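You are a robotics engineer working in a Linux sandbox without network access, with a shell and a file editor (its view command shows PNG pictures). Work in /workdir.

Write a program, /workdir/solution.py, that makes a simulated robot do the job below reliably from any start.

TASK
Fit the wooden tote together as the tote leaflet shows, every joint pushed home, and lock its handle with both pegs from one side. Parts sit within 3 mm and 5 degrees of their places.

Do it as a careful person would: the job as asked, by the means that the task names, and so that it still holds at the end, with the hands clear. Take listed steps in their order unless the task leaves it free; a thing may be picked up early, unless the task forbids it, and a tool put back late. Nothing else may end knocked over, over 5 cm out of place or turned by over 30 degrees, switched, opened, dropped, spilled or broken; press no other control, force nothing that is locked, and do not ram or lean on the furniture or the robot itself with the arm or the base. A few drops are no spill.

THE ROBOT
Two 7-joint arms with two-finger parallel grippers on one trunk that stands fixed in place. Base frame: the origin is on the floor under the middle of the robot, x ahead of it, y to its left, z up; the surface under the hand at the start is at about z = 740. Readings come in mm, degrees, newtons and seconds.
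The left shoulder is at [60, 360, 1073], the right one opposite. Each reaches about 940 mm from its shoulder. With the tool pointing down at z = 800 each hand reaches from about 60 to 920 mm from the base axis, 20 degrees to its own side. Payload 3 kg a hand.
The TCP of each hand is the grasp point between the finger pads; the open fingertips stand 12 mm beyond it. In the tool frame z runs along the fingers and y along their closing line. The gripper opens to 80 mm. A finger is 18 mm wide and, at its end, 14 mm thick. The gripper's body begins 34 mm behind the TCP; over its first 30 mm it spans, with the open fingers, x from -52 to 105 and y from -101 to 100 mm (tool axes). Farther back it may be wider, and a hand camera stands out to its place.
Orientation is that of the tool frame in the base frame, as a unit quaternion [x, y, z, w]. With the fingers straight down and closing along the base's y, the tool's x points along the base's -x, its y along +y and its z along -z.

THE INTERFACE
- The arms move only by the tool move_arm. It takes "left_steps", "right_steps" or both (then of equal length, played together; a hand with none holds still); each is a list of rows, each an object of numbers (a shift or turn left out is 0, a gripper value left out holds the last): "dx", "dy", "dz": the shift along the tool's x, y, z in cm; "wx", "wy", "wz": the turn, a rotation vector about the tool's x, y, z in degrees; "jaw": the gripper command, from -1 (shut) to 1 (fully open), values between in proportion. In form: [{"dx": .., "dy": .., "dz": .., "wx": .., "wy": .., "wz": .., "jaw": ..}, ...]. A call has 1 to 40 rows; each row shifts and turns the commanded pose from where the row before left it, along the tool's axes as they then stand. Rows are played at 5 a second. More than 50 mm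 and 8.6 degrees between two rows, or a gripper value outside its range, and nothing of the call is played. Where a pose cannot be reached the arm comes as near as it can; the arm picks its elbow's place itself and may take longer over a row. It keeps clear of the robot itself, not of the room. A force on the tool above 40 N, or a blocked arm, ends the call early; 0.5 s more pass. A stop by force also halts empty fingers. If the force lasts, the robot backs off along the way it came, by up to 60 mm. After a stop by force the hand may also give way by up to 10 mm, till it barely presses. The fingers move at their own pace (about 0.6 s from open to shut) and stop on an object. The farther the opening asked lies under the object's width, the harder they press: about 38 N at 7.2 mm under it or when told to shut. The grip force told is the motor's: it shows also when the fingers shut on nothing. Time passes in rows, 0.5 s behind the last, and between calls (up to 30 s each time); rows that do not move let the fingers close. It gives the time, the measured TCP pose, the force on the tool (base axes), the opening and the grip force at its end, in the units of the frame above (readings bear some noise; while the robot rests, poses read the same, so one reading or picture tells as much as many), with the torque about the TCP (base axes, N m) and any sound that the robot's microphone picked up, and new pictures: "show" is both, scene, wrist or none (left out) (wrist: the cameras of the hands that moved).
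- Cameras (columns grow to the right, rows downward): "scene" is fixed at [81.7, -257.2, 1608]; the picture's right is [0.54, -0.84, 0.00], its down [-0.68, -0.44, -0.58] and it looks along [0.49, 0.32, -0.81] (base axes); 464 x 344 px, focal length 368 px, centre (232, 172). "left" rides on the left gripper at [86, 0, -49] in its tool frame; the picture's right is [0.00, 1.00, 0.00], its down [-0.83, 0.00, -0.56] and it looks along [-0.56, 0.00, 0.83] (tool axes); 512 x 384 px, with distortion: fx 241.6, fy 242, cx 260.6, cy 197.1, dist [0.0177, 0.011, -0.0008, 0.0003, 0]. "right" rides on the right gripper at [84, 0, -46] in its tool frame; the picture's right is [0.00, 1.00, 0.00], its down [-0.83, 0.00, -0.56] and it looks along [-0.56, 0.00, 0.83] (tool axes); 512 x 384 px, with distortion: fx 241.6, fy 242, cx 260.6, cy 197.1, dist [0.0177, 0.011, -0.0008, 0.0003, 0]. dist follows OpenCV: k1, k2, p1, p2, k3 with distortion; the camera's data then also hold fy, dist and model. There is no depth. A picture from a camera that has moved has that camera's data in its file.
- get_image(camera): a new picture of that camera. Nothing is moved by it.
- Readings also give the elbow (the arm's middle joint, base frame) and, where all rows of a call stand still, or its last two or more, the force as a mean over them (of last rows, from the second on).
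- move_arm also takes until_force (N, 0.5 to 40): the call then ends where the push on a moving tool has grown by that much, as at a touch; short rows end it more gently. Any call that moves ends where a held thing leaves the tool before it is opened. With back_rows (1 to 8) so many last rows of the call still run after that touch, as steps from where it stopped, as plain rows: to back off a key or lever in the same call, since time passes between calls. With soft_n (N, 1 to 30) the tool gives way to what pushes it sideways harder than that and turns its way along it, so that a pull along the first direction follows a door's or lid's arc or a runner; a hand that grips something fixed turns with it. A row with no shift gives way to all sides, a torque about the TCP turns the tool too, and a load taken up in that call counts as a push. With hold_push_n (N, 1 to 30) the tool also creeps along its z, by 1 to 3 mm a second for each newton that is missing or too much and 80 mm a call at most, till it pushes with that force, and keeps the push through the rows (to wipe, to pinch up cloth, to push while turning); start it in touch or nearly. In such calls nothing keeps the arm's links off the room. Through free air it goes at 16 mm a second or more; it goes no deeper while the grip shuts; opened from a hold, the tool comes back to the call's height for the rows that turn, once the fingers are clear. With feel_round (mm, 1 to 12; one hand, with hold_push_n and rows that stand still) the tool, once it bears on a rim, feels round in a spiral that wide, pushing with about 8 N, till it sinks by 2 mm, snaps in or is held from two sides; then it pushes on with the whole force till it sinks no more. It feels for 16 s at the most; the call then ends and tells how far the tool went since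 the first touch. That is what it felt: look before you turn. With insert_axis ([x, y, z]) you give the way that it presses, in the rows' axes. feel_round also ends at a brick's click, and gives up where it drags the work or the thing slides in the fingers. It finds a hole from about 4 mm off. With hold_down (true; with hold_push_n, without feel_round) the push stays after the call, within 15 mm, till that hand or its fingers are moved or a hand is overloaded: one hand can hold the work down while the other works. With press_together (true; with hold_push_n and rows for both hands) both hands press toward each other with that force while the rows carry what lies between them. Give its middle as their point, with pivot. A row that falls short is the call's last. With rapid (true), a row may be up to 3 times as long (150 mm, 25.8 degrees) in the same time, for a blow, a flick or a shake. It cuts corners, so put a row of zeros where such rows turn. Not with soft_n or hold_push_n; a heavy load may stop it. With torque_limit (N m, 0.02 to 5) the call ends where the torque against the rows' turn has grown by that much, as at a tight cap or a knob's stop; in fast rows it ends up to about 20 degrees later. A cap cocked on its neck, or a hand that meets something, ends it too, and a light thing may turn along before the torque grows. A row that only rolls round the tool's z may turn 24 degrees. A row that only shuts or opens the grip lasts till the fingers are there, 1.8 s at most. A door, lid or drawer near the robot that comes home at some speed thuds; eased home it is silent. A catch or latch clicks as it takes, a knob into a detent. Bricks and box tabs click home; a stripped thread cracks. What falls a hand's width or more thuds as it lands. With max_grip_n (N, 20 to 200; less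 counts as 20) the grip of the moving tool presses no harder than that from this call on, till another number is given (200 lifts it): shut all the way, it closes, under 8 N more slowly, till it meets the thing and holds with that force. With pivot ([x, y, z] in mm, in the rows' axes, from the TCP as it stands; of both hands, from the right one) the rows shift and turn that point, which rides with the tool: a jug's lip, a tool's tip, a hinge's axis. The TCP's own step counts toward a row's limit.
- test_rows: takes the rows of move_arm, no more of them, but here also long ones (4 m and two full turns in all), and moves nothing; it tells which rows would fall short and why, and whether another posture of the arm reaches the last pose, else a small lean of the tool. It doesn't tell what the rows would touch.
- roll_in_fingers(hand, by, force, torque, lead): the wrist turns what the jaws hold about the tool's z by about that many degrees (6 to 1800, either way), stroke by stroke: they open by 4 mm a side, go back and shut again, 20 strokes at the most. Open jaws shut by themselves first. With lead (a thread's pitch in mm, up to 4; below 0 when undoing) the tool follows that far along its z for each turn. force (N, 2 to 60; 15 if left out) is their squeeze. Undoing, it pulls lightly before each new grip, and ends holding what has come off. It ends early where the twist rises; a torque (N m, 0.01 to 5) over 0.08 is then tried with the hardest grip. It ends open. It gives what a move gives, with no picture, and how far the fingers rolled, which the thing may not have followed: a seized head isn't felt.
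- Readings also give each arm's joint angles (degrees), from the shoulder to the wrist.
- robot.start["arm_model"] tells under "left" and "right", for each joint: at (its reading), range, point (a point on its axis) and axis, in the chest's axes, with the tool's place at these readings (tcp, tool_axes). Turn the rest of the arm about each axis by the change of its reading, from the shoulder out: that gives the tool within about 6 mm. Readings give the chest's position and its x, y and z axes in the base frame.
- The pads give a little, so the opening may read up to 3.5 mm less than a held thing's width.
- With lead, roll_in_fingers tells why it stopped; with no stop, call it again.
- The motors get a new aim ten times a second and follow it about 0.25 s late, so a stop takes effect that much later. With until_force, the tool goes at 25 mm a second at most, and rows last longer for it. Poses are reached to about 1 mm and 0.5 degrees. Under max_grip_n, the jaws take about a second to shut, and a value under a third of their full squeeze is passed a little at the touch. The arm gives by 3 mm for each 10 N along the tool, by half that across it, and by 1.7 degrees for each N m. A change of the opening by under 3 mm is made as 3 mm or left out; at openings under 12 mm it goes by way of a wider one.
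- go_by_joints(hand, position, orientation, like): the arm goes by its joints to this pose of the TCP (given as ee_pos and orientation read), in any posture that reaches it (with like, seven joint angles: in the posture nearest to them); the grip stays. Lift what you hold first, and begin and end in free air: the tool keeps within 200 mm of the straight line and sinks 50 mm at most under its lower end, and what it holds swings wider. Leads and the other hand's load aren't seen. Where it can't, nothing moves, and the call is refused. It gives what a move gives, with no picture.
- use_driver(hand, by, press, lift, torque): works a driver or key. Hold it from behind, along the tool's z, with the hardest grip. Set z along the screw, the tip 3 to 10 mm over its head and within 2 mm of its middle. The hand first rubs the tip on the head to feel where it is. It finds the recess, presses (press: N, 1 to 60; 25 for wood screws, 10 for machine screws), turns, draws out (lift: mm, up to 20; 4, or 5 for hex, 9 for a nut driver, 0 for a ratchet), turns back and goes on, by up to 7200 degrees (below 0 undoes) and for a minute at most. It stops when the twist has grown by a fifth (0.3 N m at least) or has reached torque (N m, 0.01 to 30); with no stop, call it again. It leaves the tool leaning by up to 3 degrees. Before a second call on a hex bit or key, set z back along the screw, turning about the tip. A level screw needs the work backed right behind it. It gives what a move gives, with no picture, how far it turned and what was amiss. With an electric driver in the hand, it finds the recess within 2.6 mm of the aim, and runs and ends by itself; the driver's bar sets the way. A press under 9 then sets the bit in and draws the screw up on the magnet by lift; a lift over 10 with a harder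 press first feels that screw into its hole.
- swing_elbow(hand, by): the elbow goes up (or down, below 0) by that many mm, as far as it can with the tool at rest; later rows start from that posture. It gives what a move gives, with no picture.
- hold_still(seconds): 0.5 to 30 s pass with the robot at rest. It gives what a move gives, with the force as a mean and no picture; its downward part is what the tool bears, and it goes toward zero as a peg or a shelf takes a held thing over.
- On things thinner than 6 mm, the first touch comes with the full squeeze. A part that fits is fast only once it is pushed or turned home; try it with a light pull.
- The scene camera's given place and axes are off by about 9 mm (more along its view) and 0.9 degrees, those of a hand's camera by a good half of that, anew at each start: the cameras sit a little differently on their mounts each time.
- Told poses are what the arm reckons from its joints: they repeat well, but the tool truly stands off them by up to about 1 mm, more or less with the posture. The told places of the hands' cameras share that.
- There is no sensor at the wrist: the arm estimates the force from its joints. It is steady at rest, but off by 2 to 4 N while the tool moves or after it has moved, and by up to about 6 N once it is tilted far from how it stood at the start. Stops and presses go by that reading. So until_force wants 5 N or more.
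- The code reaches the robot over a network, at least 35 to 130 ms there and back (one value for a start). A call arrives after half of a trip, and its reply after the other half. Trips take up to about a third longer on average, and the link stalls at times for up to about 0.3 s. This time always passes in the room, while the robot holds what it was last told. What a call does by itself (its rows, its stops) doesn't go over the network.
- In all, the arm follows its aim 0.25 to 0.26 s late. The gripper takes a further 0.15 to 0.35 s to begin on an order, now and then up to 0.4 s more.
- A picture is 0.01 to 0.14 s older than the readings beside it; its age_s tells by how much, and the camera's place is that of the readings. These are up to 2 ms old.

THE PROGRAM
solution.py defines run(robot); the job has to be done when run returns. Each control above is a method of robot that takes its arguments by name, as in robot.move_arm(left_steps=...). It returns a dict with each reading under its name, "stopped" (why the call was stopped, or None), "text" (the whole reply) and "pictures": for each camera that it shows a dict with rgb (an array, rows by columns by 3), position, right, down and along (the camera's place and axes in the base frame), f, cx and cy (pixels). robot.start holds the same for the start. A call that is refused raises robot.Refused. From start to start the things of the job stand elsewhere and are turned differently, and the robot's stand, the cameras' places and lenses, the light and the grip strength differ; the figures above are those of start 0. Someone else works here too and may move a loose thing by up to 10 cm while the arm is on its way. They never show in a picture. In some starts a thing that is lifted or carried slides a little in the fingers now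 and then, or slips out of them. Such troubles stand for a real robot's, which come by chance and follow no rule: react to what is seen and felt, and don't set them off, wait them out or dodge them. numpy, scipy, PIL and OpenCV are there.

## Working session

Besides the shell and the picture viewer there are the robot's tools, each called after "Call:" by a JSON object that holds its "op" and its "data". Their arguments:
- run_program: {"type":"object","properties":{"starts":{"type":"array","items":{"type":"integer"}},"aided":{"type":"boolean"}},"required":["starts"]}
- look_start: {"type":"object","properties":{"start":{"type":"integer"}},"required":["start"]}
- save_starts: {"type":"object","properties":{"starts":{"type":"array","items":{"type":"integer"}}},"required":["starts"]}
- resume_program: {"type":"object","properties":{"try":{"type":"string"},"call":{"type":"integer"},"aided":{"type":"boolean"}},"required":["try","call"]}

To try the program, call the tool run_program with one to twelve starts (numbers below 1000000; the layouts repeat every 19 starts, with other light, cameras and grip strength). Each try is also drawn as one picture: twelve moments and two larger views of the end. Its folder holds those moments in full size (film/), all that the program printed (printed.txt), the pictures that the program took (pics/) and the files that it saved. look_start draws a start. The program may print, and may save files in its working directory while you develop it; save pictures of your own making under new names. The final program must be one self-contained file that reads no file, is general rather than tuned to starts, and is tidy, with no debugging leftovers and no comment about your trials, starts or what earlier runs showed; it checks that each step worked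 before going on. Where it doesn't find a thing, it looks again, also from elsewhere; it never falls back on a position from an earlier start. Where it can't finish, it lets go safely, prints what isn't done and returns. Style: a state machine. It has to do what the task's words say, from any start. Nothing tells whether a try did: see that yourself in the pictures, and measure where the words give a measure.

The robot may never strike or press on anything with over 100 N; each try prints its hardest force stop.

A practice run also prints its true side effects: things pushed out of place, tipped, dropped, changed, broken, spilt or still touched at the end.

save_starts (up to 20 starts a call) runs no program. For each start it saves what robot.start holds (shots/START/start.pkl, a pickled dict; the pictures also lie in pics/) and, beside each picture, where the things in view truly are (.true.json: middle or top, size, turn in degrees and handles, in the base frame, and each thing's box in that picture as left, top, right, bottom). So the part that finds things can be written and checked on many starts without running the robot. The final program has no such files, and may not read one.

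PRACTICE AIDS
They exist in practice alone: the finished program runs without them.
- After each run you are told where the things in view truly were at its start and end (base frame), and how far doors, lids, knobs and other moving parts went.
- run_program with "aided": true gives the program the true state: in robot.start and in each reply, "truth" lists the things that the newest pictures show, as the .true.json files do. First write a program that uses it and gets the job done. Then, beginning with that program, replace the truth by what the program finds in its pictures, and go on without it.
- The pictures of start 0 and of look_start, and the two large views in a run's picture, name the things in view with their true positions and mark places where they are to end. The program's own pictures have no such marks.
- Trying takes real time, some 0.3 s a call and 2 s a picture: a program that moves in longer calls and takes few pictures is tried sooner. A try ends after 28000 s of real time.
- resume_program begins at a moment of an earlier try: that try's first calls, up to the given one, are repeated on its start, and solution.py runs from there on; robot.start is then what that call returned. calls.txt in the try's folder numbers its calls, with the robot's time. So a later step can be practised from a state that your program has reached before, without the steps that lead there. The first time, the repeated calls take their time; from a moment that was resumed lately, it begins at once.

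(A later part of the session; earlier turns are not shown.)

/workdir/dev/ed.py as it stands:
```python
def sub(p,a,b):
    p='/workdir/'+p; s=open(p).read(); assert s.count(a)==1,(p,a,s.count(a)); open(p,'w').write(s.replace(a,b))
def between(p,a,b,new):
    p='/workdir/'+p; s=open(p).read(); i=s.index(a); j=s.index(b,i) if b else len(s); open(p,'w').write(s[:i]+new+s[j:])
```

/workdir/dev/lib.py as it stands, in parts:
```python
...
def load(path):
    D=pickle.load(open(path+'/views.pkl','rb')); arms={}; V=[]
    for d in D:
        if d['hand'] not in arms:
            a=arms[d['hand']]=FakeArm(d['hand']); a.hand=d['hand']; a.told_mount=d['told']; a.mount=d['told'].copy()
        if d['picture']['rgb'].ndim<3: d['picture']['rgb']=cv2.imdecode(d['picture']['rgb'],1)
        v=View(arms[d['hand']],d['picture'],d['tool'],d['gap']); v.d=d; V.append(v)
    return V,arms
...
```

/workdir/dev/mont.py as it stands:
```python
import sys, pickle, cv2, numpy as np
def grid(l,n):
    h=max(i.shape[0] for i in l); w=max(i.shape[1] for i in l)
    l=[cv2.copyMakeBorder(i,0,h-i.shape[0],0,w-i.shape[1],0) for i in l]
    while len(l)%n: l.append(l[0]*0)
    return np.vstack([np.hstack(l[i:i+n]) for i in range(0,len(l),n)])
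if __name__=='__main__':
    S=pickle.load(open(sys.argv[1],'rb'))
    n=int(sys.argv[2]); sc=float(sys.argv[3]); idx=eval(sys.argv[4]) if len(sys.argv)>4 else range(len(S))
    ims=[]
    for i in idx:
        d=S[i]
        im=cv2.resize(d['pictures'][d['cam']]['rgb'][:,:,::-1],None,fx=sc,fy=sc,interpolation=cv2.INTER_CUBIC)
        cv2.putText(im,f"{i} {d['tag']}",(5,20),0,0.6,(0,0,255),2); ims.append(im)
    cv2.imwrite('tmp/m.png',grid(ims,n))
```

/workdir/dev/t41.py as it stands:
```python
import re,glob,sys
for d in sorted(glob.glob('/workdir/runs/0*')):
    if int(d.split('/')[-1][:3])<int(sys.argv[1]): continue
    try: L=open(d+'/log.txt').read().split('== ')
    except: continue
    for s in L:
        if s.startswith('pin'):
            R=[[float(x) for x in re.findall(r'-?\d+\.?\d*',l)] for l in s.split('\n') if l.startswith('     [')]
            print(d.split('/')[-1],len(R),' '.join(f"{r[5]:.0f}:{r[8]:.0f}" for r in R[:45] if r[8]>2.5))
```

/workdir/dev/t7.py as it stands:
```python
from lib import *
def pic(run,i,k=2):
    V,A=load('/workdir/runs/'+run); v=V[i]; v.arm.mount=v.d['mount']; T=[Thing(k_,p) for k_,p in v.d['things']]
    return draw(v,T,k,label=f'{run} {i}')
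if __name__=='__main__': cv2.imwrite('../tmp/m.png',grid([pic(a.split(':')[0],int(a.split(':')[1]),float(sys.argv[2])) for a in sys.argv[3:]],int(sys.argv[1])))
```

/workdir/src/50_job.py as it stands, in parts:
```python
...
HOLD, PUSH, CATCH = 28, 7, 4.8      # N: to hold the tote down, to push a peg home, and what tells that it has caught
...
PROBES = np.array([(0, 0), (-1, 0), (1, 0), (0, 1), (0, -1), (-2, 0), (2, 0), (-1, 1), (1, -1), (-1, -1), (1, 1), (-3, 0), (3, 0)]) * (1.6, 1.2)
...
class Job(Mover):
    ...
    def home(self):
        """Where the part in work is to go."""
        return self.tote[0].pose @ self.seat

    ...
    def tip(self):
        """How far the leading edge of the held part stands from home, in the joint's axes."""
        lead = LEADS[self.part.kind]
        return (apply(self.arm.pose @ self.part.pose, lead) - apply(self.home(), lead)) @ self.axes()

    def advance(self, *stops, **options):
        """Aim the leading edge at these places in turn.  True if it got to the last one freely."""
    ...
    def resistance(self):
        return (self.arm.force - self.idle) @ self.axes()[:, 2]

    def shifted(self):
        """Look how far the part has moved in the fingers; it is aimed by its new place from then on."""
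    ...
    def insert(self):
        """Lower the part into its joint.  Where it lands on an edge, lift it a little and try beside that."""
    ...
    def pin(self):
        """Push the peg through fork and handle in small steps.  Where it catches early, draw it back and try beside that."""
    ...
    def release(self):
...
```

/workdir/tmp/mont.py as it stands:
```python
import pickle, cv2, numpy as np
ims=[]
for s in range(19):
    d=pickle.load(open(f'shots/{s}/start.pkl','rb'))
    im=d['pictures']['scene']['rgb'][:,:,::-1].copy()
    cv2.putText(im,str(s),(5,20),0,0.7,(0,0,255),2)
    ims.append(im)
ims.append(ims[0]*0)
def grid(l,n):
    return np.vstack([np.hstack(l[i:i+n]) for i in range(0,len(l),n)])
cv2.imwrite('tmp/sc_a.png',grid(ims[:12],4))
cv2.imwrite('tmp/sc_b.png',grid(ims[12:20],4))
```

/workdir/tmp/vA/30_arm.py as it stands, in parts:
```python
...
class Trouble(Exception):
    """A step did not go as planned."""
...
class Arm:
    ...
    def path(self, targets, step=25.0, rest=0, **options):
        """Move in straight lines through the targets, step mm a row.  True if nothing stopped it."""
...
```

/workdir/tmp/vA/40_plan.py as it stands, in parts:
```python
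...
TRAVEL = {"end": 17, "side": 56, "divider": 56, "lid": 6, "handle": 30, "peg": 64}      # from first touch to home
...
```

```bash
cd /workdir && python dev/t41.py 50 | grep -E "104|105"; for s in 104 105; do echo "## $s"; awk '/^choose peg/{f=1} /Trouble: the peg did/{exit} f' runs/050_start$s/log.txt | cut -c1-150 | head -52; done
```

```text
050_start104 106 64:8 64:5 42:5 63:7 63:5 63:8 63:3 62:8
050_start104 50 64:6 64:5 63:7 63:6 63:6 63:6 63:5
050_start104 22 37:3 33:3 31:3 29:3 27:4 25:3 23:4 21:4 20:5 20:4
050_start105 121 41:5 41:4 40:6 62:4 61:5 40:4 39:6
050_start105 36 41:3 40:7 39:4 38:4 35:3 33:4 31:3 29:3 27:3 25:5 23:5 21:3 20:7 21:3
050_start105 25 47:3 44:3 42:3 40:3 36:3 34:3 32:4 23:4 21:3 19:3 10:6 10:5
## 104
choose peg right 6.9 ((-16.833333333333332, 0, 0), 180, 30, 0, 0) 0
== fetch t=535.8 real=493
  see peg 81 m 0.92/116 [ 0.1 -0.6 -0.9 -0.  -1.4 -0.3] true-est [ 1.5 -1.7 -2. ]
  see peg 82 m 0.80/238 [-0.1 -0.2 -1.  -0.  -0.5 -0.1] true-est [ 1.6 -1.5 -1.2]
  gap 16.8 [1.1 2.3 2.1]
  in hand 83 m 0.82/105 [ 0.2  0.3 -0.2 -0.  -1.7  0.5] 16.8
== bring t=555.8 real=504
== align t=563.0 real=511
  in hand 84 m 0.72/107 [-0.4  0.4  0.2 -0.  -1.   0.3] 16.8
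  tote m 0.83/648 [ 0.8 -2.  -0.5 -0.1  0.3 -0. ] true-est [ 0.7 -0.3  0.5]
  hold 1.4 [521.75 184.76 907.39] yaw 25.31 tilt [-37.04  -0.05]
  bears 10.7 [-5.  -0.5 30.5] -0.1
  fork 85 m 0.91/192 [-1.  -1.7  0.   0.  -0.  -0.1]
  in hand 86 m 0.78/108 [-0.7  0.3  0.4 -0.  -0.4  0.3] 16.8
  askew [ 0.01  0.52  0.37  0.35 -0.52 -0.05]
  in hand 87 m 0.79/107 [-0.3  0.3  0.2 -0.  -1.   0.2] 16.8
  askew [-0.14 -0.   -0.01 -0.29  0.74 -0.12]
    from [ 0.3   0.07 66.55]
== pin t=591.3 real=552
     [ 0.  0. 67.] [ 0.6   0.67 67.7 ] [ 1.  -0.5  0.8] 1.1
     [ 0.  0. 65.] [ 0.   -0.26 65.72] [ 1.1 -0.5  0.2] 0.8
     [ 0.  0. 63.] [ 0.4   0.4  63.77] [ 0.5 -0.1  1.1] 1.3
     [ 0.  0. 61.] [-0.02 -0.17 63.53] [0.5 0.2 7.5] 6.1
     [ 0.  0. 69.] [ 0.2  -0.2  69.45] [ 0.8 -0.6 -0.2] 0.4
  in hand 88 m 0.82/105 [ 0.1  0.1 -0.3  0.  -1.6 -0.3] 16.8
     [-1.6  0.  67. ] [-1.34 -0.03 67.82] [-0.4  0.5  0. ] 0.8
     [-1.6  0.  65. ] [-1.54  0.08 65.32] [-0.2 -0.2  0.6] 0.6
     [-1.6  0.  63. ] [-1.44 -0.29 63.79] [0.1 0.3 0.3] 0.9
     [-1.6  0.  61. ] [-1.69 -0.23 63.71] [0.9 0.6 5.4] 5.3
     [-1.6  0.  69. ] [-1.14  0.33 69.56] [-0.2  1.7 -0.7] 0.2
  in hand 89 m 0.78/105 [ 0.2  0.1 -0.3  0.  -1.5 -0.3] 16.8
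     [ 1.6  0.  67. ] [ 1.86  0.4  67.46] [-0.9  1.1 -1.5] -0.3
     [ 1.6  0.  65. ] [ 1.06 -0.03 65.52] [-1.1  1.  -1.7] -0.3
     [ 1.6  0.  63. ] [ 1.56  0.02 63.71] [-0.9  0.7 -2. ] -0.2
     [ 1.6  0.  61. ] [ 1.28 -0.22 61.39] [-0.3  0.5 -1. ] -0.1
     [ 1.6  0.  59. ] [ 1.76  0.28 59.42] [-0.8  0.7 -1.6] -0.4
     [ 1.6  0.  57. ] [ 1.46 -0.24 57.27] [-0.6  1.2 -1.4] -0.4
     [ 1.6  0.  53.5] [ 1.16  0.26 53.7 ] [-0.6  1.  -2.4] -1.0
     [ 1.6  0.  50. ] [ 1.76 -0.03 50.06] [-1.8  0.8 -1.8] -0.8
     [ 1.6  0.  46.5] [ 1.46  0.16 46.66] [-2.3  1.4 -2.5] -1.0
     [ 1.6  0.  43. ] [ 1.56 -0.05 43.23] [-1.5  1.5 -2.4] -0.9
     [ 1.6  0.  39.5] [ 1.66 -0.36 42.1 ] [-1.5  2.4  4.8] 4.9
     [ 1.6  0.  69. ] [ 1.86  0.12 69.64] [-0.4  0.5 -1.1] 0.1
  in hand 90 m 0.79/105 [ 0.2  0.2 -0.3  0.  -1.5 -0.3] 16.8
     [ 0.   1.2 67. ] [-0.14  1.33 67.24] [-1.1  0.6 -0.1] 0.2
     [ 0.   1.2 65. ] [ 0.06  0.78 65.38] [-1.1  0.6  0.3] 0.5
     [ 0.   1.2 63. ] [-0.44  0.93 63.59] [-1.9  1.2  1.2] 1.2
     [ 0.   1.2 61. ] [-0.34  0.75 63.37] [-1.5  1.8  6.8] 5.6
     [ 0.   1.2 69. ] [-0.54  1.27 69.04] [-1.2  1.1  0.3] 0.2
  in hand 91 m 0.79/105 [ 0.1  0.1 -0.3  0.  -1.3 -0.3] 16.8
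     [ 0.  -1.2 67. ] [-0.14 -1.06 66.93] [-1.2  1.2  0.3] 0.1
     [ 0.  -1.2 65. ] [-0.14 -1.28 64.81] [-0.7  0.7  0.8] 0.2
## 105
choose peg right 5.5 ((-13.5, 0, 0), 180, 0, 0, 0) 0
== fetch t=534.9 real=632
  see peg 75 m 0.79/117 [ 1.7 -0.5 -0.7  0.   0.   0.1] true-est [-0.1  0.3 -1.7]
  see peg 76 m 0.83/229 [-0.1 -0.  -0.8  0.  -0.6  0.1] true-est [-0.   0.2 -1.1]
  gap 16.9 [-0.3 -0.1 -0.6]
  in hand 77 m 0.85/104 [-1.1  0.   0.3  0.  -0.4 -0.4] 16.9
== bring t=559.8 real=647
== align t=564.7 real=652
  in hand 78 m 0.85/102 [-1.1 -0.   0.   0.  -3.4 -0.2] 16.9
  tote m 0.87/254 [ 1.6  0.9  0.8  0.3 -0.2 -0.1] true-est [-0.9 -0.1 -0.8]
  hold 4.7 [528.51 172.06 908.26] yaw 12.79 tilt [-46.82  -0.32]
  bears 9.2 [-3.3  1.1 31.7] 3.3
  fork 79 m 0.96/94 [-0.1  0.  -0.  -0.   0.   0. ]
  in hand 80 m 0.90/102 [-1.1 -0.   0.   0.  -3.4 -0.2] 16.9
  askew [ 0.01 -0.37  0.8   0.2  -0.16 -0.5 ]
  in hand 81 m 0.88/102 [-1.2  0.  -0.1  0.  -3.5 -0.2] 16.9
  askew [ 0.17 -0.36  0.11  0.08  0.02  0.  ]
    from [-0.16 -0.55 66.98]
== pin t=590.8 real=689
     [ 0.  0. 67.] [ 0.24  0.12 67.24] [-0.4  0.4 -0.9] -0.2
     [ 0.  0. 65.] [ 0.44 -0.43 65.21] [-0.6  1.3 -0.3] 0.1
     [ 0.  0. 63.] [-0.26 -0.22 62.91] [-0.4  1.7 -1.4] -0.8
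     [ 0.  0. 61.] [ 0.04  0.18 60.98] [-1.   1.4 -1.1] -0.6
     [ 0.  0. 59.] [ 0.24  0.31 58.8 ] [-1.5  0.1  0.1] -0.2
     [ 0.  0. 57.] [-0.36 -0.23 56.77] [-0.2  1.7  0.1] -0.2
     [ 0.   0.  53.5] [-0.06 -0.07 53.77] [-1.   1.6 -0. ] 0.2
     [ 0.  0. 50.] [ 0.04  0.02 49.96] [-0.2  0.7 -0.6] -0.3
     [ 0.   0.  46.5] [ 0.04 -0.06 45.88] [-0.6  1.5  0.5] -0.4
     [ 0.  0. 43.] [ 0.34 -0.29 42.97] [ 0.1  0.8 -0.8] -0.4
     [ 0.   0.  39.5] [ 0.12  0.37 41.25] [-0.5  2.1  5.1] 4.2
     [ 0.  0. 69.] [-0.6  -0.01 69.03] [-1.7  1.8 -1.7] -0.8
  in hand 82 m 0.89/102 [-1.2  0.  -0.1  0.  -3.2 -0.1] 16.9
     [-1.6  0.  67. ] [-1.88  0.26 66.52] [-0.9  0.7 -0.9] -0.9
     [-1.6  0.  65. ] [-1.7  -0.23 64.78] [-0.8  1.2 -0.8] -0.6
     [-1.6  0.  63. ] [-1.4   0.25 62.73] [-1.2  0.1 -0. ] -0.3
     [-1.6  0.  61. ] [-1.08 -0.01 61.56] [0.1 0.1 2.3] 1.7
     [-1.6  0.  59. ] [-1.6  -0.13 58.21] [0.2 0.5 1.1] -0.3
     [-1.6  0.  57. ] [-1.78  0.19 57.32] [ 0.3  1.4 -0. ] 0.3
     [-1.6  0.  53.5] [-1.38  0.32 53.71] [-0.7  0.7  0.5] 0.4
     [-1.6  0.  50. ] [-1.4   0.09 49.87] [ 0.   1.4 -0. ] -0.1
     [-1.6  0.  46.5] [-1.28  0.01 46.2 ] [-0.6  1.  -0.3] -0.4
     [-1.6  0.  43. ] [-1.8   0.13 42.59] [-1.1  0.5 -0. ] -0.4
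     [-1.6  0.  39.5] [-1.81  0.18 40.87] [-0.8  1.9  4.2] 3.4
     [-1.6  0.  37.5] [-1.51  0.01 40.08] [-0.   1.3  6.1] 5.5
     [-1.6  0.  69. ] [-1.6  -0.01 69.03] [-1.5  1.1 -1.5] -0.7
  in hand 83 m 0.89/103 [-1.2  0.   0.   0.  -2.1 -0.1] 16.9
     [ 1.6  0.  67. ] [ 2.04 -0.17 66.85] [-1.4  1.6  0. ] -0.1
     [ 1.6  0.  65. ] [ 2.14  0.2  64.82] [-1.8  0.8  0.1] -0.1
     [ 1.6  0.  63. ] [ 2.54 -0.03 62.82] [-1.   0.7 -0.5] -0.4
     [ 1.6  0.  61. ] [ 1.72  0.07 61.88] [-0.1 -0.6  3.6] 2.6
     [ 1.6  0.  59. ] [ 2.55 -0.63 60.88] [0.3 1.7 5. ] 4.3
     [ 1.6  0.  69. ] [ 1.74  0.28 68.9 ] [-1.2  1.1 -1.1] -0.6
```

```bash
cd /workdir && python - <<'EOF'
import sys; sys.path.insert(0,'dev')
from ed import *
between('src/50_job.py','    def pin(self):','    def release(self):','''    def pin(self):
        """Push the peg through fork and handle.  If it catches early, draw it back and try beside that."""
        mouth = TRAVEL["peg"]
        for aside in PROBES:
            if (short := self.push_peg(aside)) < mouth - 28:
                self.advance((*aside, short - 1))
                return self.release
            self.advance((*aside, mouth + 5))
            self.shifted()
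        raise Trouble("the peg did not go in")

    def push_peg(self, aside):
        """Push the peg on in small steps till it sticks, and sway it where it meets the handle.  It gives how far it is from home."""
        mouth, sway, sways = TRAVEL["peg"], 0, [2.5, -2.5, 4.5, -4.5]
        distance = mouth + 3
        self.advance((*aside, distance + 2), (*aside, distance))
        while distance > -16:
            if self.resistance() < (CATCH if distance > 0 else PUSH):
                distance -= 2 if self.resistance() > 2 or not 4 < distance < mouth - 6 else 3.5
                sway *= distance > mouth - 30
            elif sways and mouth - 28 <= self.tip()[2] < mouth - 12:
                sway = sways.pop(0)
            else:
                return self.tip()[2]
            self.advance((aside[0], aside[1] + sway, distance))
        raise Trouble("the peg missed the fork")

''')
EOF
for s in 100 105; do echo "## $s"; awk '/^choose handle/{f=1} /^choose peg/{exit} f' runs/050_start$s/log.txt | grep -vE "^  (see|find) (peg|tote|floor|long|short)|^==" | cut -c1-140 | head -75; done
```

```text
## 100
choose handle right 5.7 ((-35, 0, 7), 180, 20, -14, -10) 0
  see handle 59 m 0.89/287 [-4.5  0.3  0.1 -0.  -0.   0.1] true-est [ -1.5 -20.6  -0.1]
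  see handle 60 m 0.84/499 [-3.2  0.   0.1 -0.  -0.  -0. ] true-est [ -1.3 -17.4  -0.2]
  gap 26.0 [-0.1  1.1  0.8]
  in hand 61 m 1.00/67 [ 0.8 -0.1 -2.  -0.   0.1  0.1] 26.0
    REFUSED it found no way there; nothing moved [14.9 47.2 -0.6 67.9 20.7 50.3 98.8] [  40.08   29.24   -0.01   99.23   -7.32   32.28 -163.
  in hand 62 m 1.00/67 [ 0.4 -0.1 -1.8  0.   0.1 -0. ] 26.0
  tote m 0.85/445 [ 0.1 -0.4  0.6  0.   0.   0. ] true-est [-0.5  0.6 -0.6]
  in hand 63 m 1.00/67 [ 0.3 -0.1 -2.   0.   0.  -0. ] 26.0
  tote m 0.90/741 [-0.1 -0.7  0.3 -0.   0.   0.1] true-est [-0.5  0.2 -0.3]
  askew [ 0.41 -0.59  0.65  0.03  0.26 -0.19]
  in hand 64 m 1.00/68 [ 0.1 -0.1 -2.1  0.  -0.  -0. ] 26.0
  tote m 0.91/1029 [-0.1 -0.7  0.3  0.  -0.   0.1] true-est [-0.5  0.3 -0.3]
  askew [ 0.69  0.1  -0.26  0.16 -0.03 -0.18]
    from [ 0.18 -0.21 33.36]
    roll (-3.5, -3.5, -3.5, 4.5, -5, 22) [-3.19  2.65 33.56] [-0.6  0.3 -0.9]
    roll (-3.5, 0, -3.5, 4.5, -5, 22) [-2.44  1.38 34.15] [-0.5  0.5 -0.5]
    roll (2.5, 0, -3.5, 4.5, -5, 22) [ 3.11  1.42 34.39] [-2.4  0.5 -2.7]
    roll (2.5, 0.3, -3.5, 4.5, 4.5, 22) [ 2.83  1.45 30.31] [-0.1  2.8  0.8]
    roll (2.5, 1, 1, 4.5, 4.5, 22) [ 2.63 -0.26 30.48] [0.8 5.2 1.1]
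    roll (1.5, 4.2, 4.2, 7, 7, 0) [ 1.92 -2.76 27.58] [0.8 3.1 5.6]
    roll (0, 0, 0, 7, 7, 0) [ 1.55 -1.52 26.86] [ 1.8 -2.7  4.8]
    roll (0, 0, 0, 12, 12, 0) [ 1.21 -1.29 22.09] [ 1.3 -2.4  5.7]
  in hand 65 m 1.00/75 [ 0.4 -0.1 -2.1  0.  -7.8 -0.2] 26.0
Trouble: the handle caught on a fork
  in hand 69 m 1.00/75 [ 0.4 -0.1 -2.2  0.  -8.  -0.1] 26.0
  in hand 70 m 1.00/75 [ 0.3 -0.1 -2.1  0.  -8.3 -0.1] 26.0
  in hand 71 m 1.00/75 [ 0.4 -0.1 -2.2  0.  -8.1 -0.2] 26.0
choose handle right 2.1 ((-35, 0, 7), 180, 20, -14, -10) 0
  in hand 72 m 1.00/75 [ 0.2 -0.1 -2.1  0.  -8.2 -0.1] 26.0
  tote m 0.89/413 [-0.4  0.3  0.7  0.1  0.1 -0.2] true-est [-0.9  1.  -0.7]
  in hand 73 m 0.97/75 [ 0.3 -0.1 -2.3  0.  -8.3 -0.1] 26.0
  tote m 0.90/761 [-0.5  0.1  0.2  0.2 -0.1  0. ] true-est [-0.8  0.8 -0.2]
  askew [ 0.18 -0.57  1.3   0.07 -0.23  0.08]
    from [-0.13  0.63 32.69]
    roll (-3.5, -3.5, -3.5, 4.5, -5, 22) [-2.91  3.2  34.26] [ 0.5  1.5 -2.5]
    roll (-3.5, 0, -3.5, 4.5, -5, 22) [-3.19  1.76 34.04] [ 0.8  1.  -3.1]
    roll (2.5, 0, -3.5, 4.5, -5, 22) [ 3.25  1.78 33.73] [-0.9  0.5 -3. ]
    roll (2.5, 0.3, -3.5, 4.5, 4.5, 22) [ 3.54  1.64 29.84] [ 0.6  1.6 -0.8]
    roll (2.5, 1, 1, 4.5, 4.5, 22) [ 2.93 -0.22 30.41] [-0.   4.6  0.7]
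    roll (1.5, 4.2, 4.2, 7, 7, 0) [ 2.2  -2.   26.61] [1.  4.4 5.4]
    roll (0, 0, 0, 7, 7, 0) [ 1.1  -1.27 26.29] [ 2.6 -1.5  5.2]
    roll (0, 0, 0, 12, 12, 0) [ 0.77 -1.21 24.09] [ 3.  -2.2 10.1]
  in hand 74 m 1.00/79 [  0.5  -0.1  -2.3   0.  -12.9  -0.1] 26.0
Trouble: the handle caught on a fork
  in hand 78 m 1.00/79 [  0.3  -0.1  -2.3   0.  -12.8  -0.1] 26.0
  in hand 79 m 0.99/79 [  0.4  -0.1  -2.3   0.  -13.1  -0.1] 26.0
  in hand 80 m 1.00/79 [  0.4  -0.1  -2.3   0.  -12.9  -0.1] 26.0
    STOP right stopped in row 9 (right hand): the force on the tool changed by as much as was asked; the commanded pose now lies on the row'
  see handle 86 m 0.80/1097 [-6.9 -0.9 -1.3 -0.1 -0.1 -0.1] true-est [0.5 8.6 0.6]
  hunt handle 1 87 m 0.87/920 [-8.7  0.5  0.9 -0.1  0.1  0. ] [ 500.87 -144.93  755.34] yaw -89.61 tilt [-0.06 -0.16] true-est [ 0.1 -0.1 -0
choose handle left 0.0 ((0, 0, 7), 0, 0, 0, 0) 0
  see handle 90 m 0.90/186 [-0.8  0.3 -0.1  0.2 -0.1  0.1] true-est [-0.2 -0.9 -0.3]
  see handle 91 m 0.84/339 [ 0.  -0.1  0.  -0.   0.  -0. ] true-est [-0.1 -0.9 -0.3]
  gap 26.0 [0.7 2.  1.3]
  in hand 92 m 1.00/60 [-0.2  0.3  0.2  0.   0.  -0.1] 26.0
  in hand 93 m 0.99/60 [-0.3  0.3  0.2  0.   0.  -0.1] 26.0
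  tote m 0.87/31 [ 0.  -0.5 -0.2  0.1  0.  -0.3] true-est [0.7 0.6 0.2]
  in hand 94 m 1.00/60 [-0.4  0.3  0.2  0.  -0.  -0.1] 26.0
  tote m 0.93/158 [-0.   0.1 -0.2  0.1  0.1  0.1] true-est [0.3 1.1 0.2]
  askew [ 0.36 -0.19 -0.74  0.06  0.11 -0.48]
  in hand 95 m 1.00/60 [-0.5  0.3  0.2  0.  -0.  -0.1] 26.0
  tote m 0.95/276 [ 0.   0.1 -0.1  0.1  0.1  0.1] true-est [0.4 1.1 0.1]
  askew [ 0.35 -0.33 -0.05  0.06  0.12  0.03]
    from [ 0.02 -0.12 33.35]
    roll (-3.5, -3.5, -3.5, 4.5, -5, 22) [ 2.77 -2.85 33.21] [-0.4 -1.7  1.3]
    roll (-3.5, 0, -3.5, 4.5, -5, 22) [ 2.51 -1.08 33.51] [ 0.6 -2.3  0.5]
    roll (2.5, 0, -3.5, 4.5, -5, 22) [-3.13 -0.9  33.83] [ 0.5 -2.4 -1.1]
    roll (2.5, 0.3, -3.5, 4.5, 4.5, 22) [-3.05 -0.96 28.91] [-0.3 -0.4  0.8]
    roll (2.5, 1, 1, 4.5, 4.5, 22) [-2.83  1.3  29.52] [-1.9 -3.6  1.3]
    roll (1.5, 4.2, 4.2, 7, 7, 0) [-1.77  3.57 23.26] [ 0.8 -3.7  2.8]
    roll (0, 0, 0, 7, 7, 0) [-1.09  0.21 23.05] [-0.4 -0.   0.6]
    roll (0, 0, 0, 12, 12, 0) [-0.78  0.15 17.55] [ 0.8 -0.   3.1]
  in hand 96 m 1.00/60 [-0.6  0.3  0.2  0.   0.  -0.1] 26.0
     [0. 0. 2.] [-0.81  0.13  2.25] [-0.4 -0.9  4.2] 2.3
## 105
choose handle left 0.0 ((0, 0, 7), 180, 0, 0, 0) 0
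  see handle 57 m 0.91/184 [-0.3  0.6 -0.2 -0.   0.  -0.1] true-est [ 0.1  0.8 -0. ]
  see handle 58 m 0.89/343 [-0.2  0.2  0.3  0.  -0.   0. ] true-est [ 0.3  1.  -0.4]
  gap 25.9 [-0.8 -0.7  0.3]
  in hand 59 m 0.94/62 [-1.  -0.5  0.1 -0.  -0.1  0. ] 25.9
  in hand 60 m 0.93/64 [-2.6 -0.4  0.  -0.  -0.2  0. ] 25.9
  tote m 0.90/226 [-0.7 -1.1  0.3 -0.4  0.1 -0.1] true-est [ 1.2  1.6 -0.3]
  in hand 61 m 0.86/68 [-5.3 -0.5  0.  -0.  -0.2  0. ] 25.9
  tote m 0.89/284 [-0.1 -0.8  0.7 -0.4 -0.1 -0.1] true-est [ 0.6  1.2 -0.7]
  askew [ 3.18 -0.2  -0.52  0.23  0.36 -0.31]
  in hand 62 m 0.91/64 [-4.1 -0.4  0.  -0.  -0.2  0. ] 25.9
  tote m 0.91/338 [-0.  -0.9  0.6 -0.4 -0.1 -0.1] true-est [ 0.6  1.3 -0.6]
  askew [-0.87 -0.32 -0.3  -0.32 -0.11  0.19]
    from [ 0.53 -0.   33.  ]
    roll (-3.5, -3.5, -3.5, 4.5, -5, 22) [-3.2  -2.76 33.7 ] [ 1.9 -1.7 -0.5]
    roll (-3.5, 0, -3.5, 4.5, -5, 22) [-3.12 -1.67 34.03] [ 1.1 -5.1  0.8]
    roll (2.5, 0, -3.5, 4.5, -5, 22) [ 2.62 -1.85 34.03] [ 0.3 -4.   0.8]
    roll (2.5, 0.3, -3.5, 4.5, 4.5, 22) [ 3.04 -1.87 28.69] [ 1.3 -4.6 -0. ]
    roll (2.5, 1, 1, 4.5, 4.5, 22) [ 2.59  0.05 29.33] [ 1.1 -5.   1.1]
    roll (1.5, 4.2, 4.2, 7, 7, 0) [ 2.28  3.61 24.61] [ 2.9 -2.9  5.7]
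    roll (0, 0, 0, 7, 7, 0) [ 0.45  0.32 23.29] [3.8 3.4 3.8]
    roll (0, 0, 0, 12, 12, 0) [ 0.3   0.19 18.59] [2.4 0.3 2.9]
  in hand 63 m 0.89/68 [-4.3 -0.5  0.5  0.   6.9  0. ] 25.9
Trouble: the handle caught on a fork
  in hand 64 m 0.95/65 [-3.8 -0.5  0.4  0.   6.9  0.1] 25.9
  in hand 65 m 0.91/67 [-3.9 -0.5  0.4  0.   6.9  0.1] 25.9
  in hand 66 m 0.86/68 [-4.  -0.5  0.4  0.   6.8  0. ] 25.9
choose handle left 0.0 ((0, 0, 7), 180, 0, 0, 0) 0
  in hand 70 m 0.92/68 [-4.  -0.5  0.3  0.   6.8  0. ] 25.9
  tote m 0.93/14 [-1.1  0.4  0.1 -0.  -0.   0.2] true-est [ 0.7  0.  -0.1]
  in hand 71 m 0.95/64 [-2.5 -0.5  0.2  0.   6.8  0. ] 25.9
  tote m 0.92/13 [-1.1  0.4  0.  -0.  -0.   0.2] true-est [ 0.7  0.  -0. ]
  askew [-0.64  0.25  0.78  0.05  0.11 -0.41]
  in hand 72 m 0.95/64 [-2.3 -0.5  0.1  0.   6.9  0. ] 25.9
  tote m 0.92/13 [-1.1  0.4  0.  -0.  -0.   0.2] true-est [ 0.7  0.  -0. ]
  askew [ 0.08  0.38 -0.22  0.11  0.1   0.08]
    from [-0.13 -0.77 32.79]
    roll (-3.5, -3.5, -3.5, 4.5, -5, 22) [-2.38 -3.42 34.06] [-2.  -0.2 -2.1]
    roll (-3.5, 0, -3.5, 4.5, -5, 22) [-2.8  -1.48 34.3 ] [-0.1 -2.5 -1. ]
    roll (2.5, 0, -3.5, 4.5, -5, 22) [ 3.1  -1.44 34.4 ] [-1.4 -3.4 -1.3]
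    roll (2.5, 0.3, -3.5, 4.5, 4.5, 22) [ 3.09 -0.87 29.59] [-1.2 -1.2  0.5]
    roll (2.5, 1, 1, 4.5, 4.5, 22) [ 2.46  0.59 30.1 ] [-1.5 -3.2 -1.8]
    roll (1.5, 4.2, 4.2, 7, 7, 0) [ 2.26  3.32 24.38] [ 0.3 -4.4  0.7]
    roll (0, 0, 0, 7, 7, 0) [ 0.57 -0.   23.68] [ 0.7  1.9 -1.9]
    roll (0, 0, 0, 12, 12, 0) [ 0.69  0.07 18.58] [ 0.5  0.4 -0. ]
  in hand 73 m 0.92/68 [-4.2 -0.5  0.4  0.   6.8  0.1] 25.9
     [0. 0. 2.] [0.09 0.26 2.87] [ 0.9 -0.6  0.5] 1.1
     [ 0.  0. -8.] [0.67 0.09 1.17] [-5.1  3.9 20.9] 19.1
     [0. 0. 0.] [0.38 0.2  1.17] [-0.6 -0.8  1.9] 2.1
  tote m 0.90/579 [ 0.2 -0.2  0.2 -0.3 -0.2  0.1] true-est [ 0.4  1.3 -0.2]
  seated 74 m 0.95/171 [-0.4 -0.6  0.2 -0.  -0.9  0.1] true-est [ 5.2  1.5 -0.4] short 2.2 
```

```bash
cd /workdir/dev && python t7.py 3 1.1 050_start105:59 050_start105:61 050_start105:63 050_start100:62 050_start100:64 050_start100:65
```

```text
(no output)
```

View /workdir/tmp/m.png

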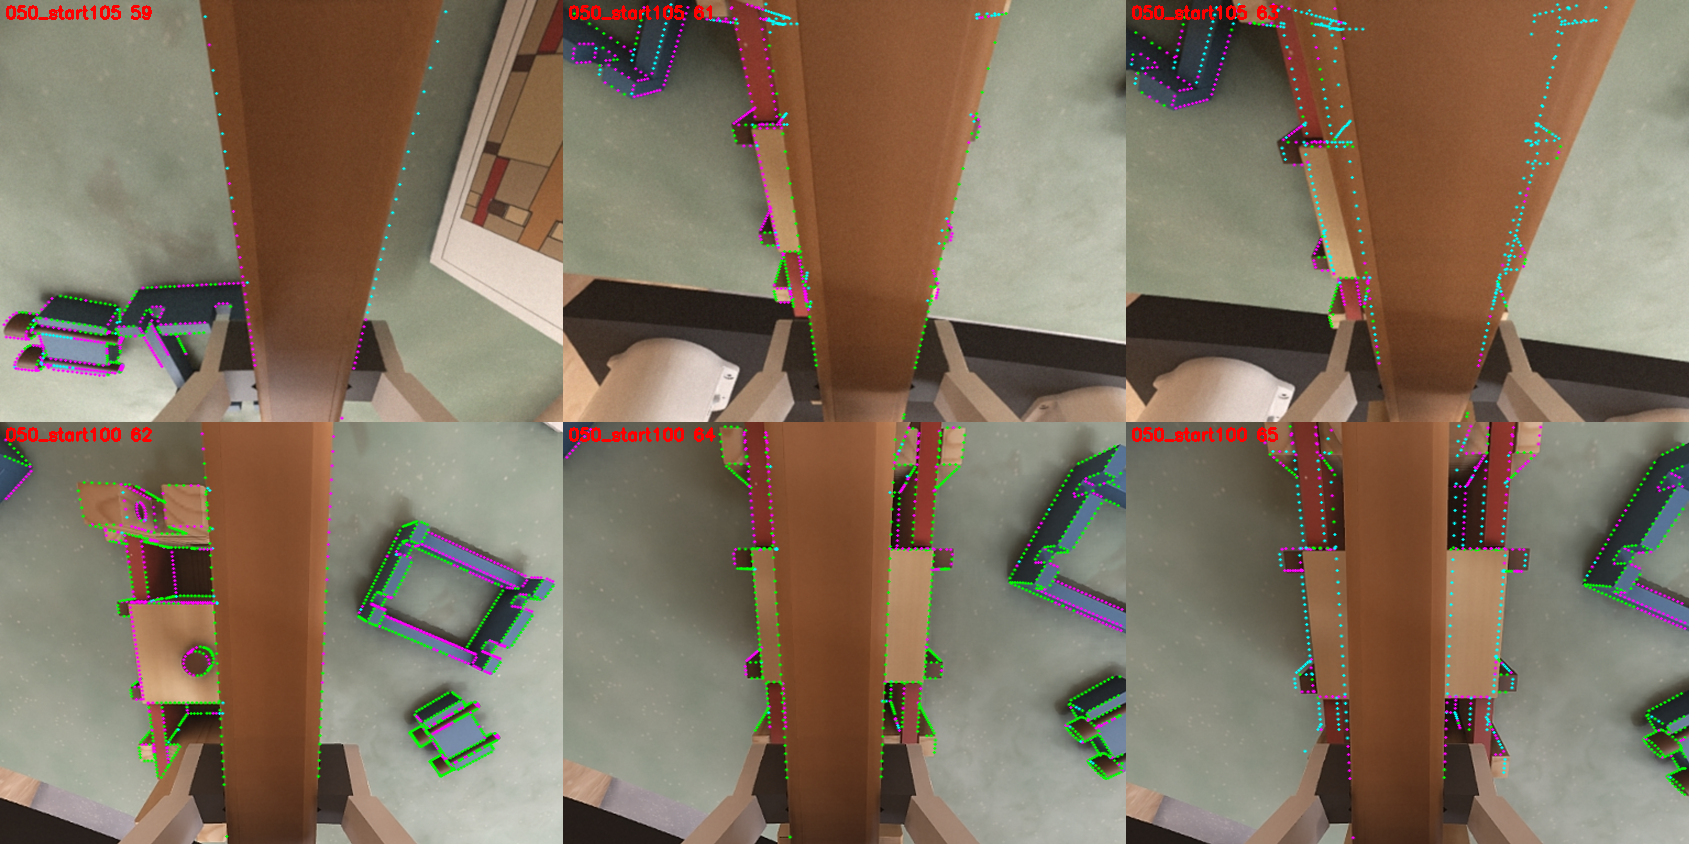

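```bash
cd /workdir && grep -E "find|survey|rehears" runs/050_start100/log.txt | head -9 | cut -c1-150; echo; awk '/Trouble: the lid/{f=1} f' runs/050_start101/log.txt | grep -E "handle|Trouble|gap|STOP|lump" | cut -c1-160 | head -40; echo; grep -E "find|survey|Trouble" runs/050_start103/log.txt | head -24 | cut -c1-150; cd dev; python - <<'EOF'
from lib import *
V,A=load('/workdir/runs/050_start100')
last=None
for i,v in enumerate(V[:62]):
    h=[t['centre'] for t in v.d['truth'] if t['name']=='tote handle']
    if h and h!=last: print(i,v.d['t'],h); last=h
EOF
```

```text
== survey t=0.0 real=0
  find floor m 0.95/2418 [ 2.5 -3.   0.1 -0.   0.  -1.1] true-est [ 0.7  0.7 -0.1]
  find long stand m 0.91/2935 [643.  497.9   0.1   0.   -0.  -21.1] 
  find short stand m 0.94/5695 [734.1 -26.6  -0.1   0.1  -0.1 -83.3] true-est [-0.   0.6  0.1]
  find peg rest m 0.91/1941 [ 613.3 -133.3    0.2    0.    -0.   -25. ] true-est [-0.3  0.3 -0.7]
  find lid m 0.86/967 [809.4 393.9   0.8  -0.    0.   -0.9] true-est [ 0.6  0.1 -1.3]
  find handle m 0.75/1509 [853.3 -80.5   0.2  -0.    0.   85.9] true-est [ -2.3 -25.5  -0.2]
survey [np.float64(0.95), np.float64(0.9), np.float64(0.94), np.float64(0.91), np.float64(0.86), np.float64(0.75)] [array([ 6.1 , -3.33, 11.2 ]), arra
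rehearsal {'end': 2.1, 'side': 1.5, 'divider': 7.0, 'lid': 0.0, 'handle': 5.7, 'peg': 9.1}

Trouble: the lid is not where it was
  lump [685. 210. 895.]
  lump [710.  85. 875.]
  lump [605. 165. 750.]
  see handle 61 m 0.97/1219 [ 0.2  0.2  0.2  0.  -0.  -0. ] true-est [-0.3 -0.8  0.2]
  lump [685. 210. 905.]
  lump [755. 155. 755.]
  see handle 76 m 0.95/2142 [-0.  0.  0.  0.  0.  0.] true-est [-0.3 -0.7  0.2]
  gap 20.9 [ 0.8  0.2 -0.8]
choose handle right 5.3 ((0, 0, 7), 180, 20, -14, -10) 0
  see handle 90 m 0.91/313 [-0.5 -0.5 -0.1 -0.   0.   0. ] true-est [-0.8 -0.2  0.3]
  see handle 91 m 0.52/545 [-0. -0.  0.  0.  0.  0.] true-est [-21.8 -63.2   0.3]
Trouble: the handle is not where it was
  see handle 97 m 0.31/1169 [-7.  -0.5  0.9 -0.   0.  -4.8] true-est [-21.8 -56.7  -0.7]
  hunt handle 24 92 m 0.59/699 [ 0.1 13.8 -8.4 -2.4 -0.7  4.7] [777.05 -95.86 747.31] yaw 89.10 tilt [ 0.6  -2.47] true-est [ -8.1 -58.1   7.7]
  lump [765. -90. 770.]
  hunt handle 24 98 m 0.82/895 [-58.7   6.3   8.8   2.7   0.4  -1.2] [ 769.42 -154.58  755.2 ] yaw 87.94 tilt [0.23 0.28] true-est [-0.4  0.6 -0.2]
choose handle right 2.1 ((-35, 0, 7), 0, 0, 18, 0) 0
  see handle 101 m 0.97/294 [-0.   0.2 -0.4 -0.3  0.2 -0.1] true-est [-0.3  0.6  0.2]
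  see handle 102 m 0.95/555 [ 0.   0.1 -0.  -0.  -0.1 -0. ] true-est [-0.2  0.6  0.2]
  gap 37.4 [ 0.1 -0.6  3.8]
Trouble: the fingers did not get round the handle
  see handle 108 m 0.40/1049 [ 0.3  0.2  0.4 -0.   0.1 -1.5] true-est [-13.    0.2  -0.3]
  hunt handle 24 103 m 0.94/879 [-0.8 12.1 -1.4  0.5 -0.3  2.5] [ 756.89 -154.29  753.84] yaw 88.86 tilt [0.36 0.54] true-est [-0.9  0.3  1.2]
  hunt handle 1 109 m 0.85/738 [-0.1  0.7  1.3 -0.4  0.2 -0.1] [ 756.15 -154.38  755.12] yaw 88.74 tilt [0.12 0.11] true-est [-0.2  0.4 -0.1]
choose handle right 0.9 ((0, 0, 7), 0, 0, 10, 0) 0
  see handle 112 m 0.94/187 [-1.2  0.3 -0.3 -0.1  0.1 -0.1] true-est [0.2 1.6 0.2]
  see handle 113 m 0.94/360 [-0.1  0.1  0.1  0.  -0.  -0.1] true-est [0.3 1.7 0.1]
  gap 37.8 [-1.2 -0.5 -1.2]
Trouble: the fingers did not get round the handle
  see handle 119 m 0.92/860 [ 1.5 -0.4 -0.4  0.   0.   0.1] true-est [-0.1 -0.6  0.2]
  hunt handle 1 120 m 0.85/856 [-0.1  0.3  0.9 -1.7 -0.2  0.1] [ 750.75 -154.51  755.69] yaw 88.89 tilt [ 0.19 -1.75] true-est [ 0.3 -0.5 -0.7]
choose handle right 1.4 ((-35, 0, 7), 0, 0, 10, 0) 0
  see handle 123 m 0.98/225 [-0.1  0.3 -0.7  1.7  0.2 -0.1] true-est [ 0.5 -0.4  0.1]
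  see handle 124 m 0.97/397 [ 0.  0.  0. -0. -0. -0.] true-est [ 0.5 -0.4  0. ]
  gap 37.4 [-1.1  0.2 -0.5]
Trouble: the fingers did not get round the handle
  see handle 130 m 0.91/855 [ 0.3 -0.5 -0.3  0.1  0.1  0.1] true-est [-0.6 -0.7  0.4]
  hunt handle 1 131 m 0.81/855 [-0.4  0.2  0.8 -1.4 -0.1  0.1] [ 745.39 -154.7   755.39] yaw 89.07 tilt [ 0.17 -1.43] true-est [-0.4 -0.3 -0.4]
choose handle right 1.7 ((0, 0, 7), 0, 0, 18, 0) 0

== survey t=0.0 real=0
  find floor m 0.87/2592 [-6.4 -5.1 -0.4  0.2 -0.1 -1.4] true-est [0.5 0.2 0.4]
  find long stand m 0.80/3798 [621.  441.7  -0.6   0.    0.3 -19.2] 
  find short stand m 0.85/4789 [ 722.1 -154.4   -0.5   -0.1    0.1   88.7] true-est [-0.1  0.3  0.5]
  find peg rest m 0.78/1970 [ 514.2 -107.2   -0.8   -0.1    0.   -18. ] true-est [-0.2  1.2  0.3]
  find lid m 0.78/1127 [804.9 345.3  -0.3   0.1  -0.  174.7] true-est [ 0.1 -0.3 -0.2]
  find handle m 0.86/1459 [817.9 -38.7  -0.4   0.    0.   90.3] true-est [0.1 0.7 0.4]
survey [np.float64(0.87), np.float64(0.81), np.float64(0.9), np.float64(0.84), np.float64(0.64), np.float64(0.91)] [array([-4.78, -0.01,  1.1 ]), arra
  find floor m 0.90/4569 [-0.1 -0.1  0.3 -0.1  0.   0. ] true-est [0.4 0.2 0.2]
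  find long stand m 0.80/7096 [ 0.   0.   0.2  0.  -0.1  0.1] 
  find short stand m 0.89/7198 [ 0.2  0.   0.2 -0.1 -0.1  0.1] true-est [-0.   0.3 -0. ]
  find peg rest m 0.81/2908 [ 0.1  0.1  0.3 -0.  -0.  -0. ] true-est [-0.3  0.7 -0.6]
  find lid m 0.54/1719 [-0.  0.  0.  0. -0. -0.] true-est [-2.3 -0.6  0.7]
  find handle m 0.91/2209 [ 0.3  0.2  0.4  0.   0.  -0. ] true-est [-0.2  0.9 -0.2]
survey [np.float64(0.9), np.float64(0.81), np.float64(0.89), np.float64(0.81), np.float64(0.53), np.float64(0.91)] [array([-4.99,  0.92,  1.76]), arra
Trouble: not all of the kit is found
== survey t=81.8 real=69
  find floor m 0.88/1987 [-0.5 -0.2 -0.4  0.1 -0.1 -1.6] true-est [0.1 0.5 0.4]
  find long stand m 0.75/2913 [622.1 441.7  -1.   -0.    0.  -19.3] 
  find short stand m 0.79/3493 [ 721.4 -155.2   -0.    -0.1    0.1   88.5] true-est [0.6 1.1 0. ]
  find peg rest m 0.75/1391 [ 513.8 -107.4   -0.9   -0.1   -0.   -18.2] true-est [0.2 1.3 0.4]
  find lid m 0.72/533 [ 670.2  216.7    2.1    0.1   -0.  -133.1] true-est [134.8 128.3  -2.6]
  find handle m 0.72/1118 [818.  -39.9  -0.1   0.    0.   90.3] true-est [0.  1.9 0.1]
survey [np.float64(0.9), np.float64(0.8), np.float64(0.91), np.float64(0.84), np.float64(0.69), np.float64(0.93)] [array([-5.19, -0.82,  1.59]), array
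0 0.0 [[851.0, -106.0, 755.0]]
61 408.3 [[840.0, -105.0, 846.0]]
```

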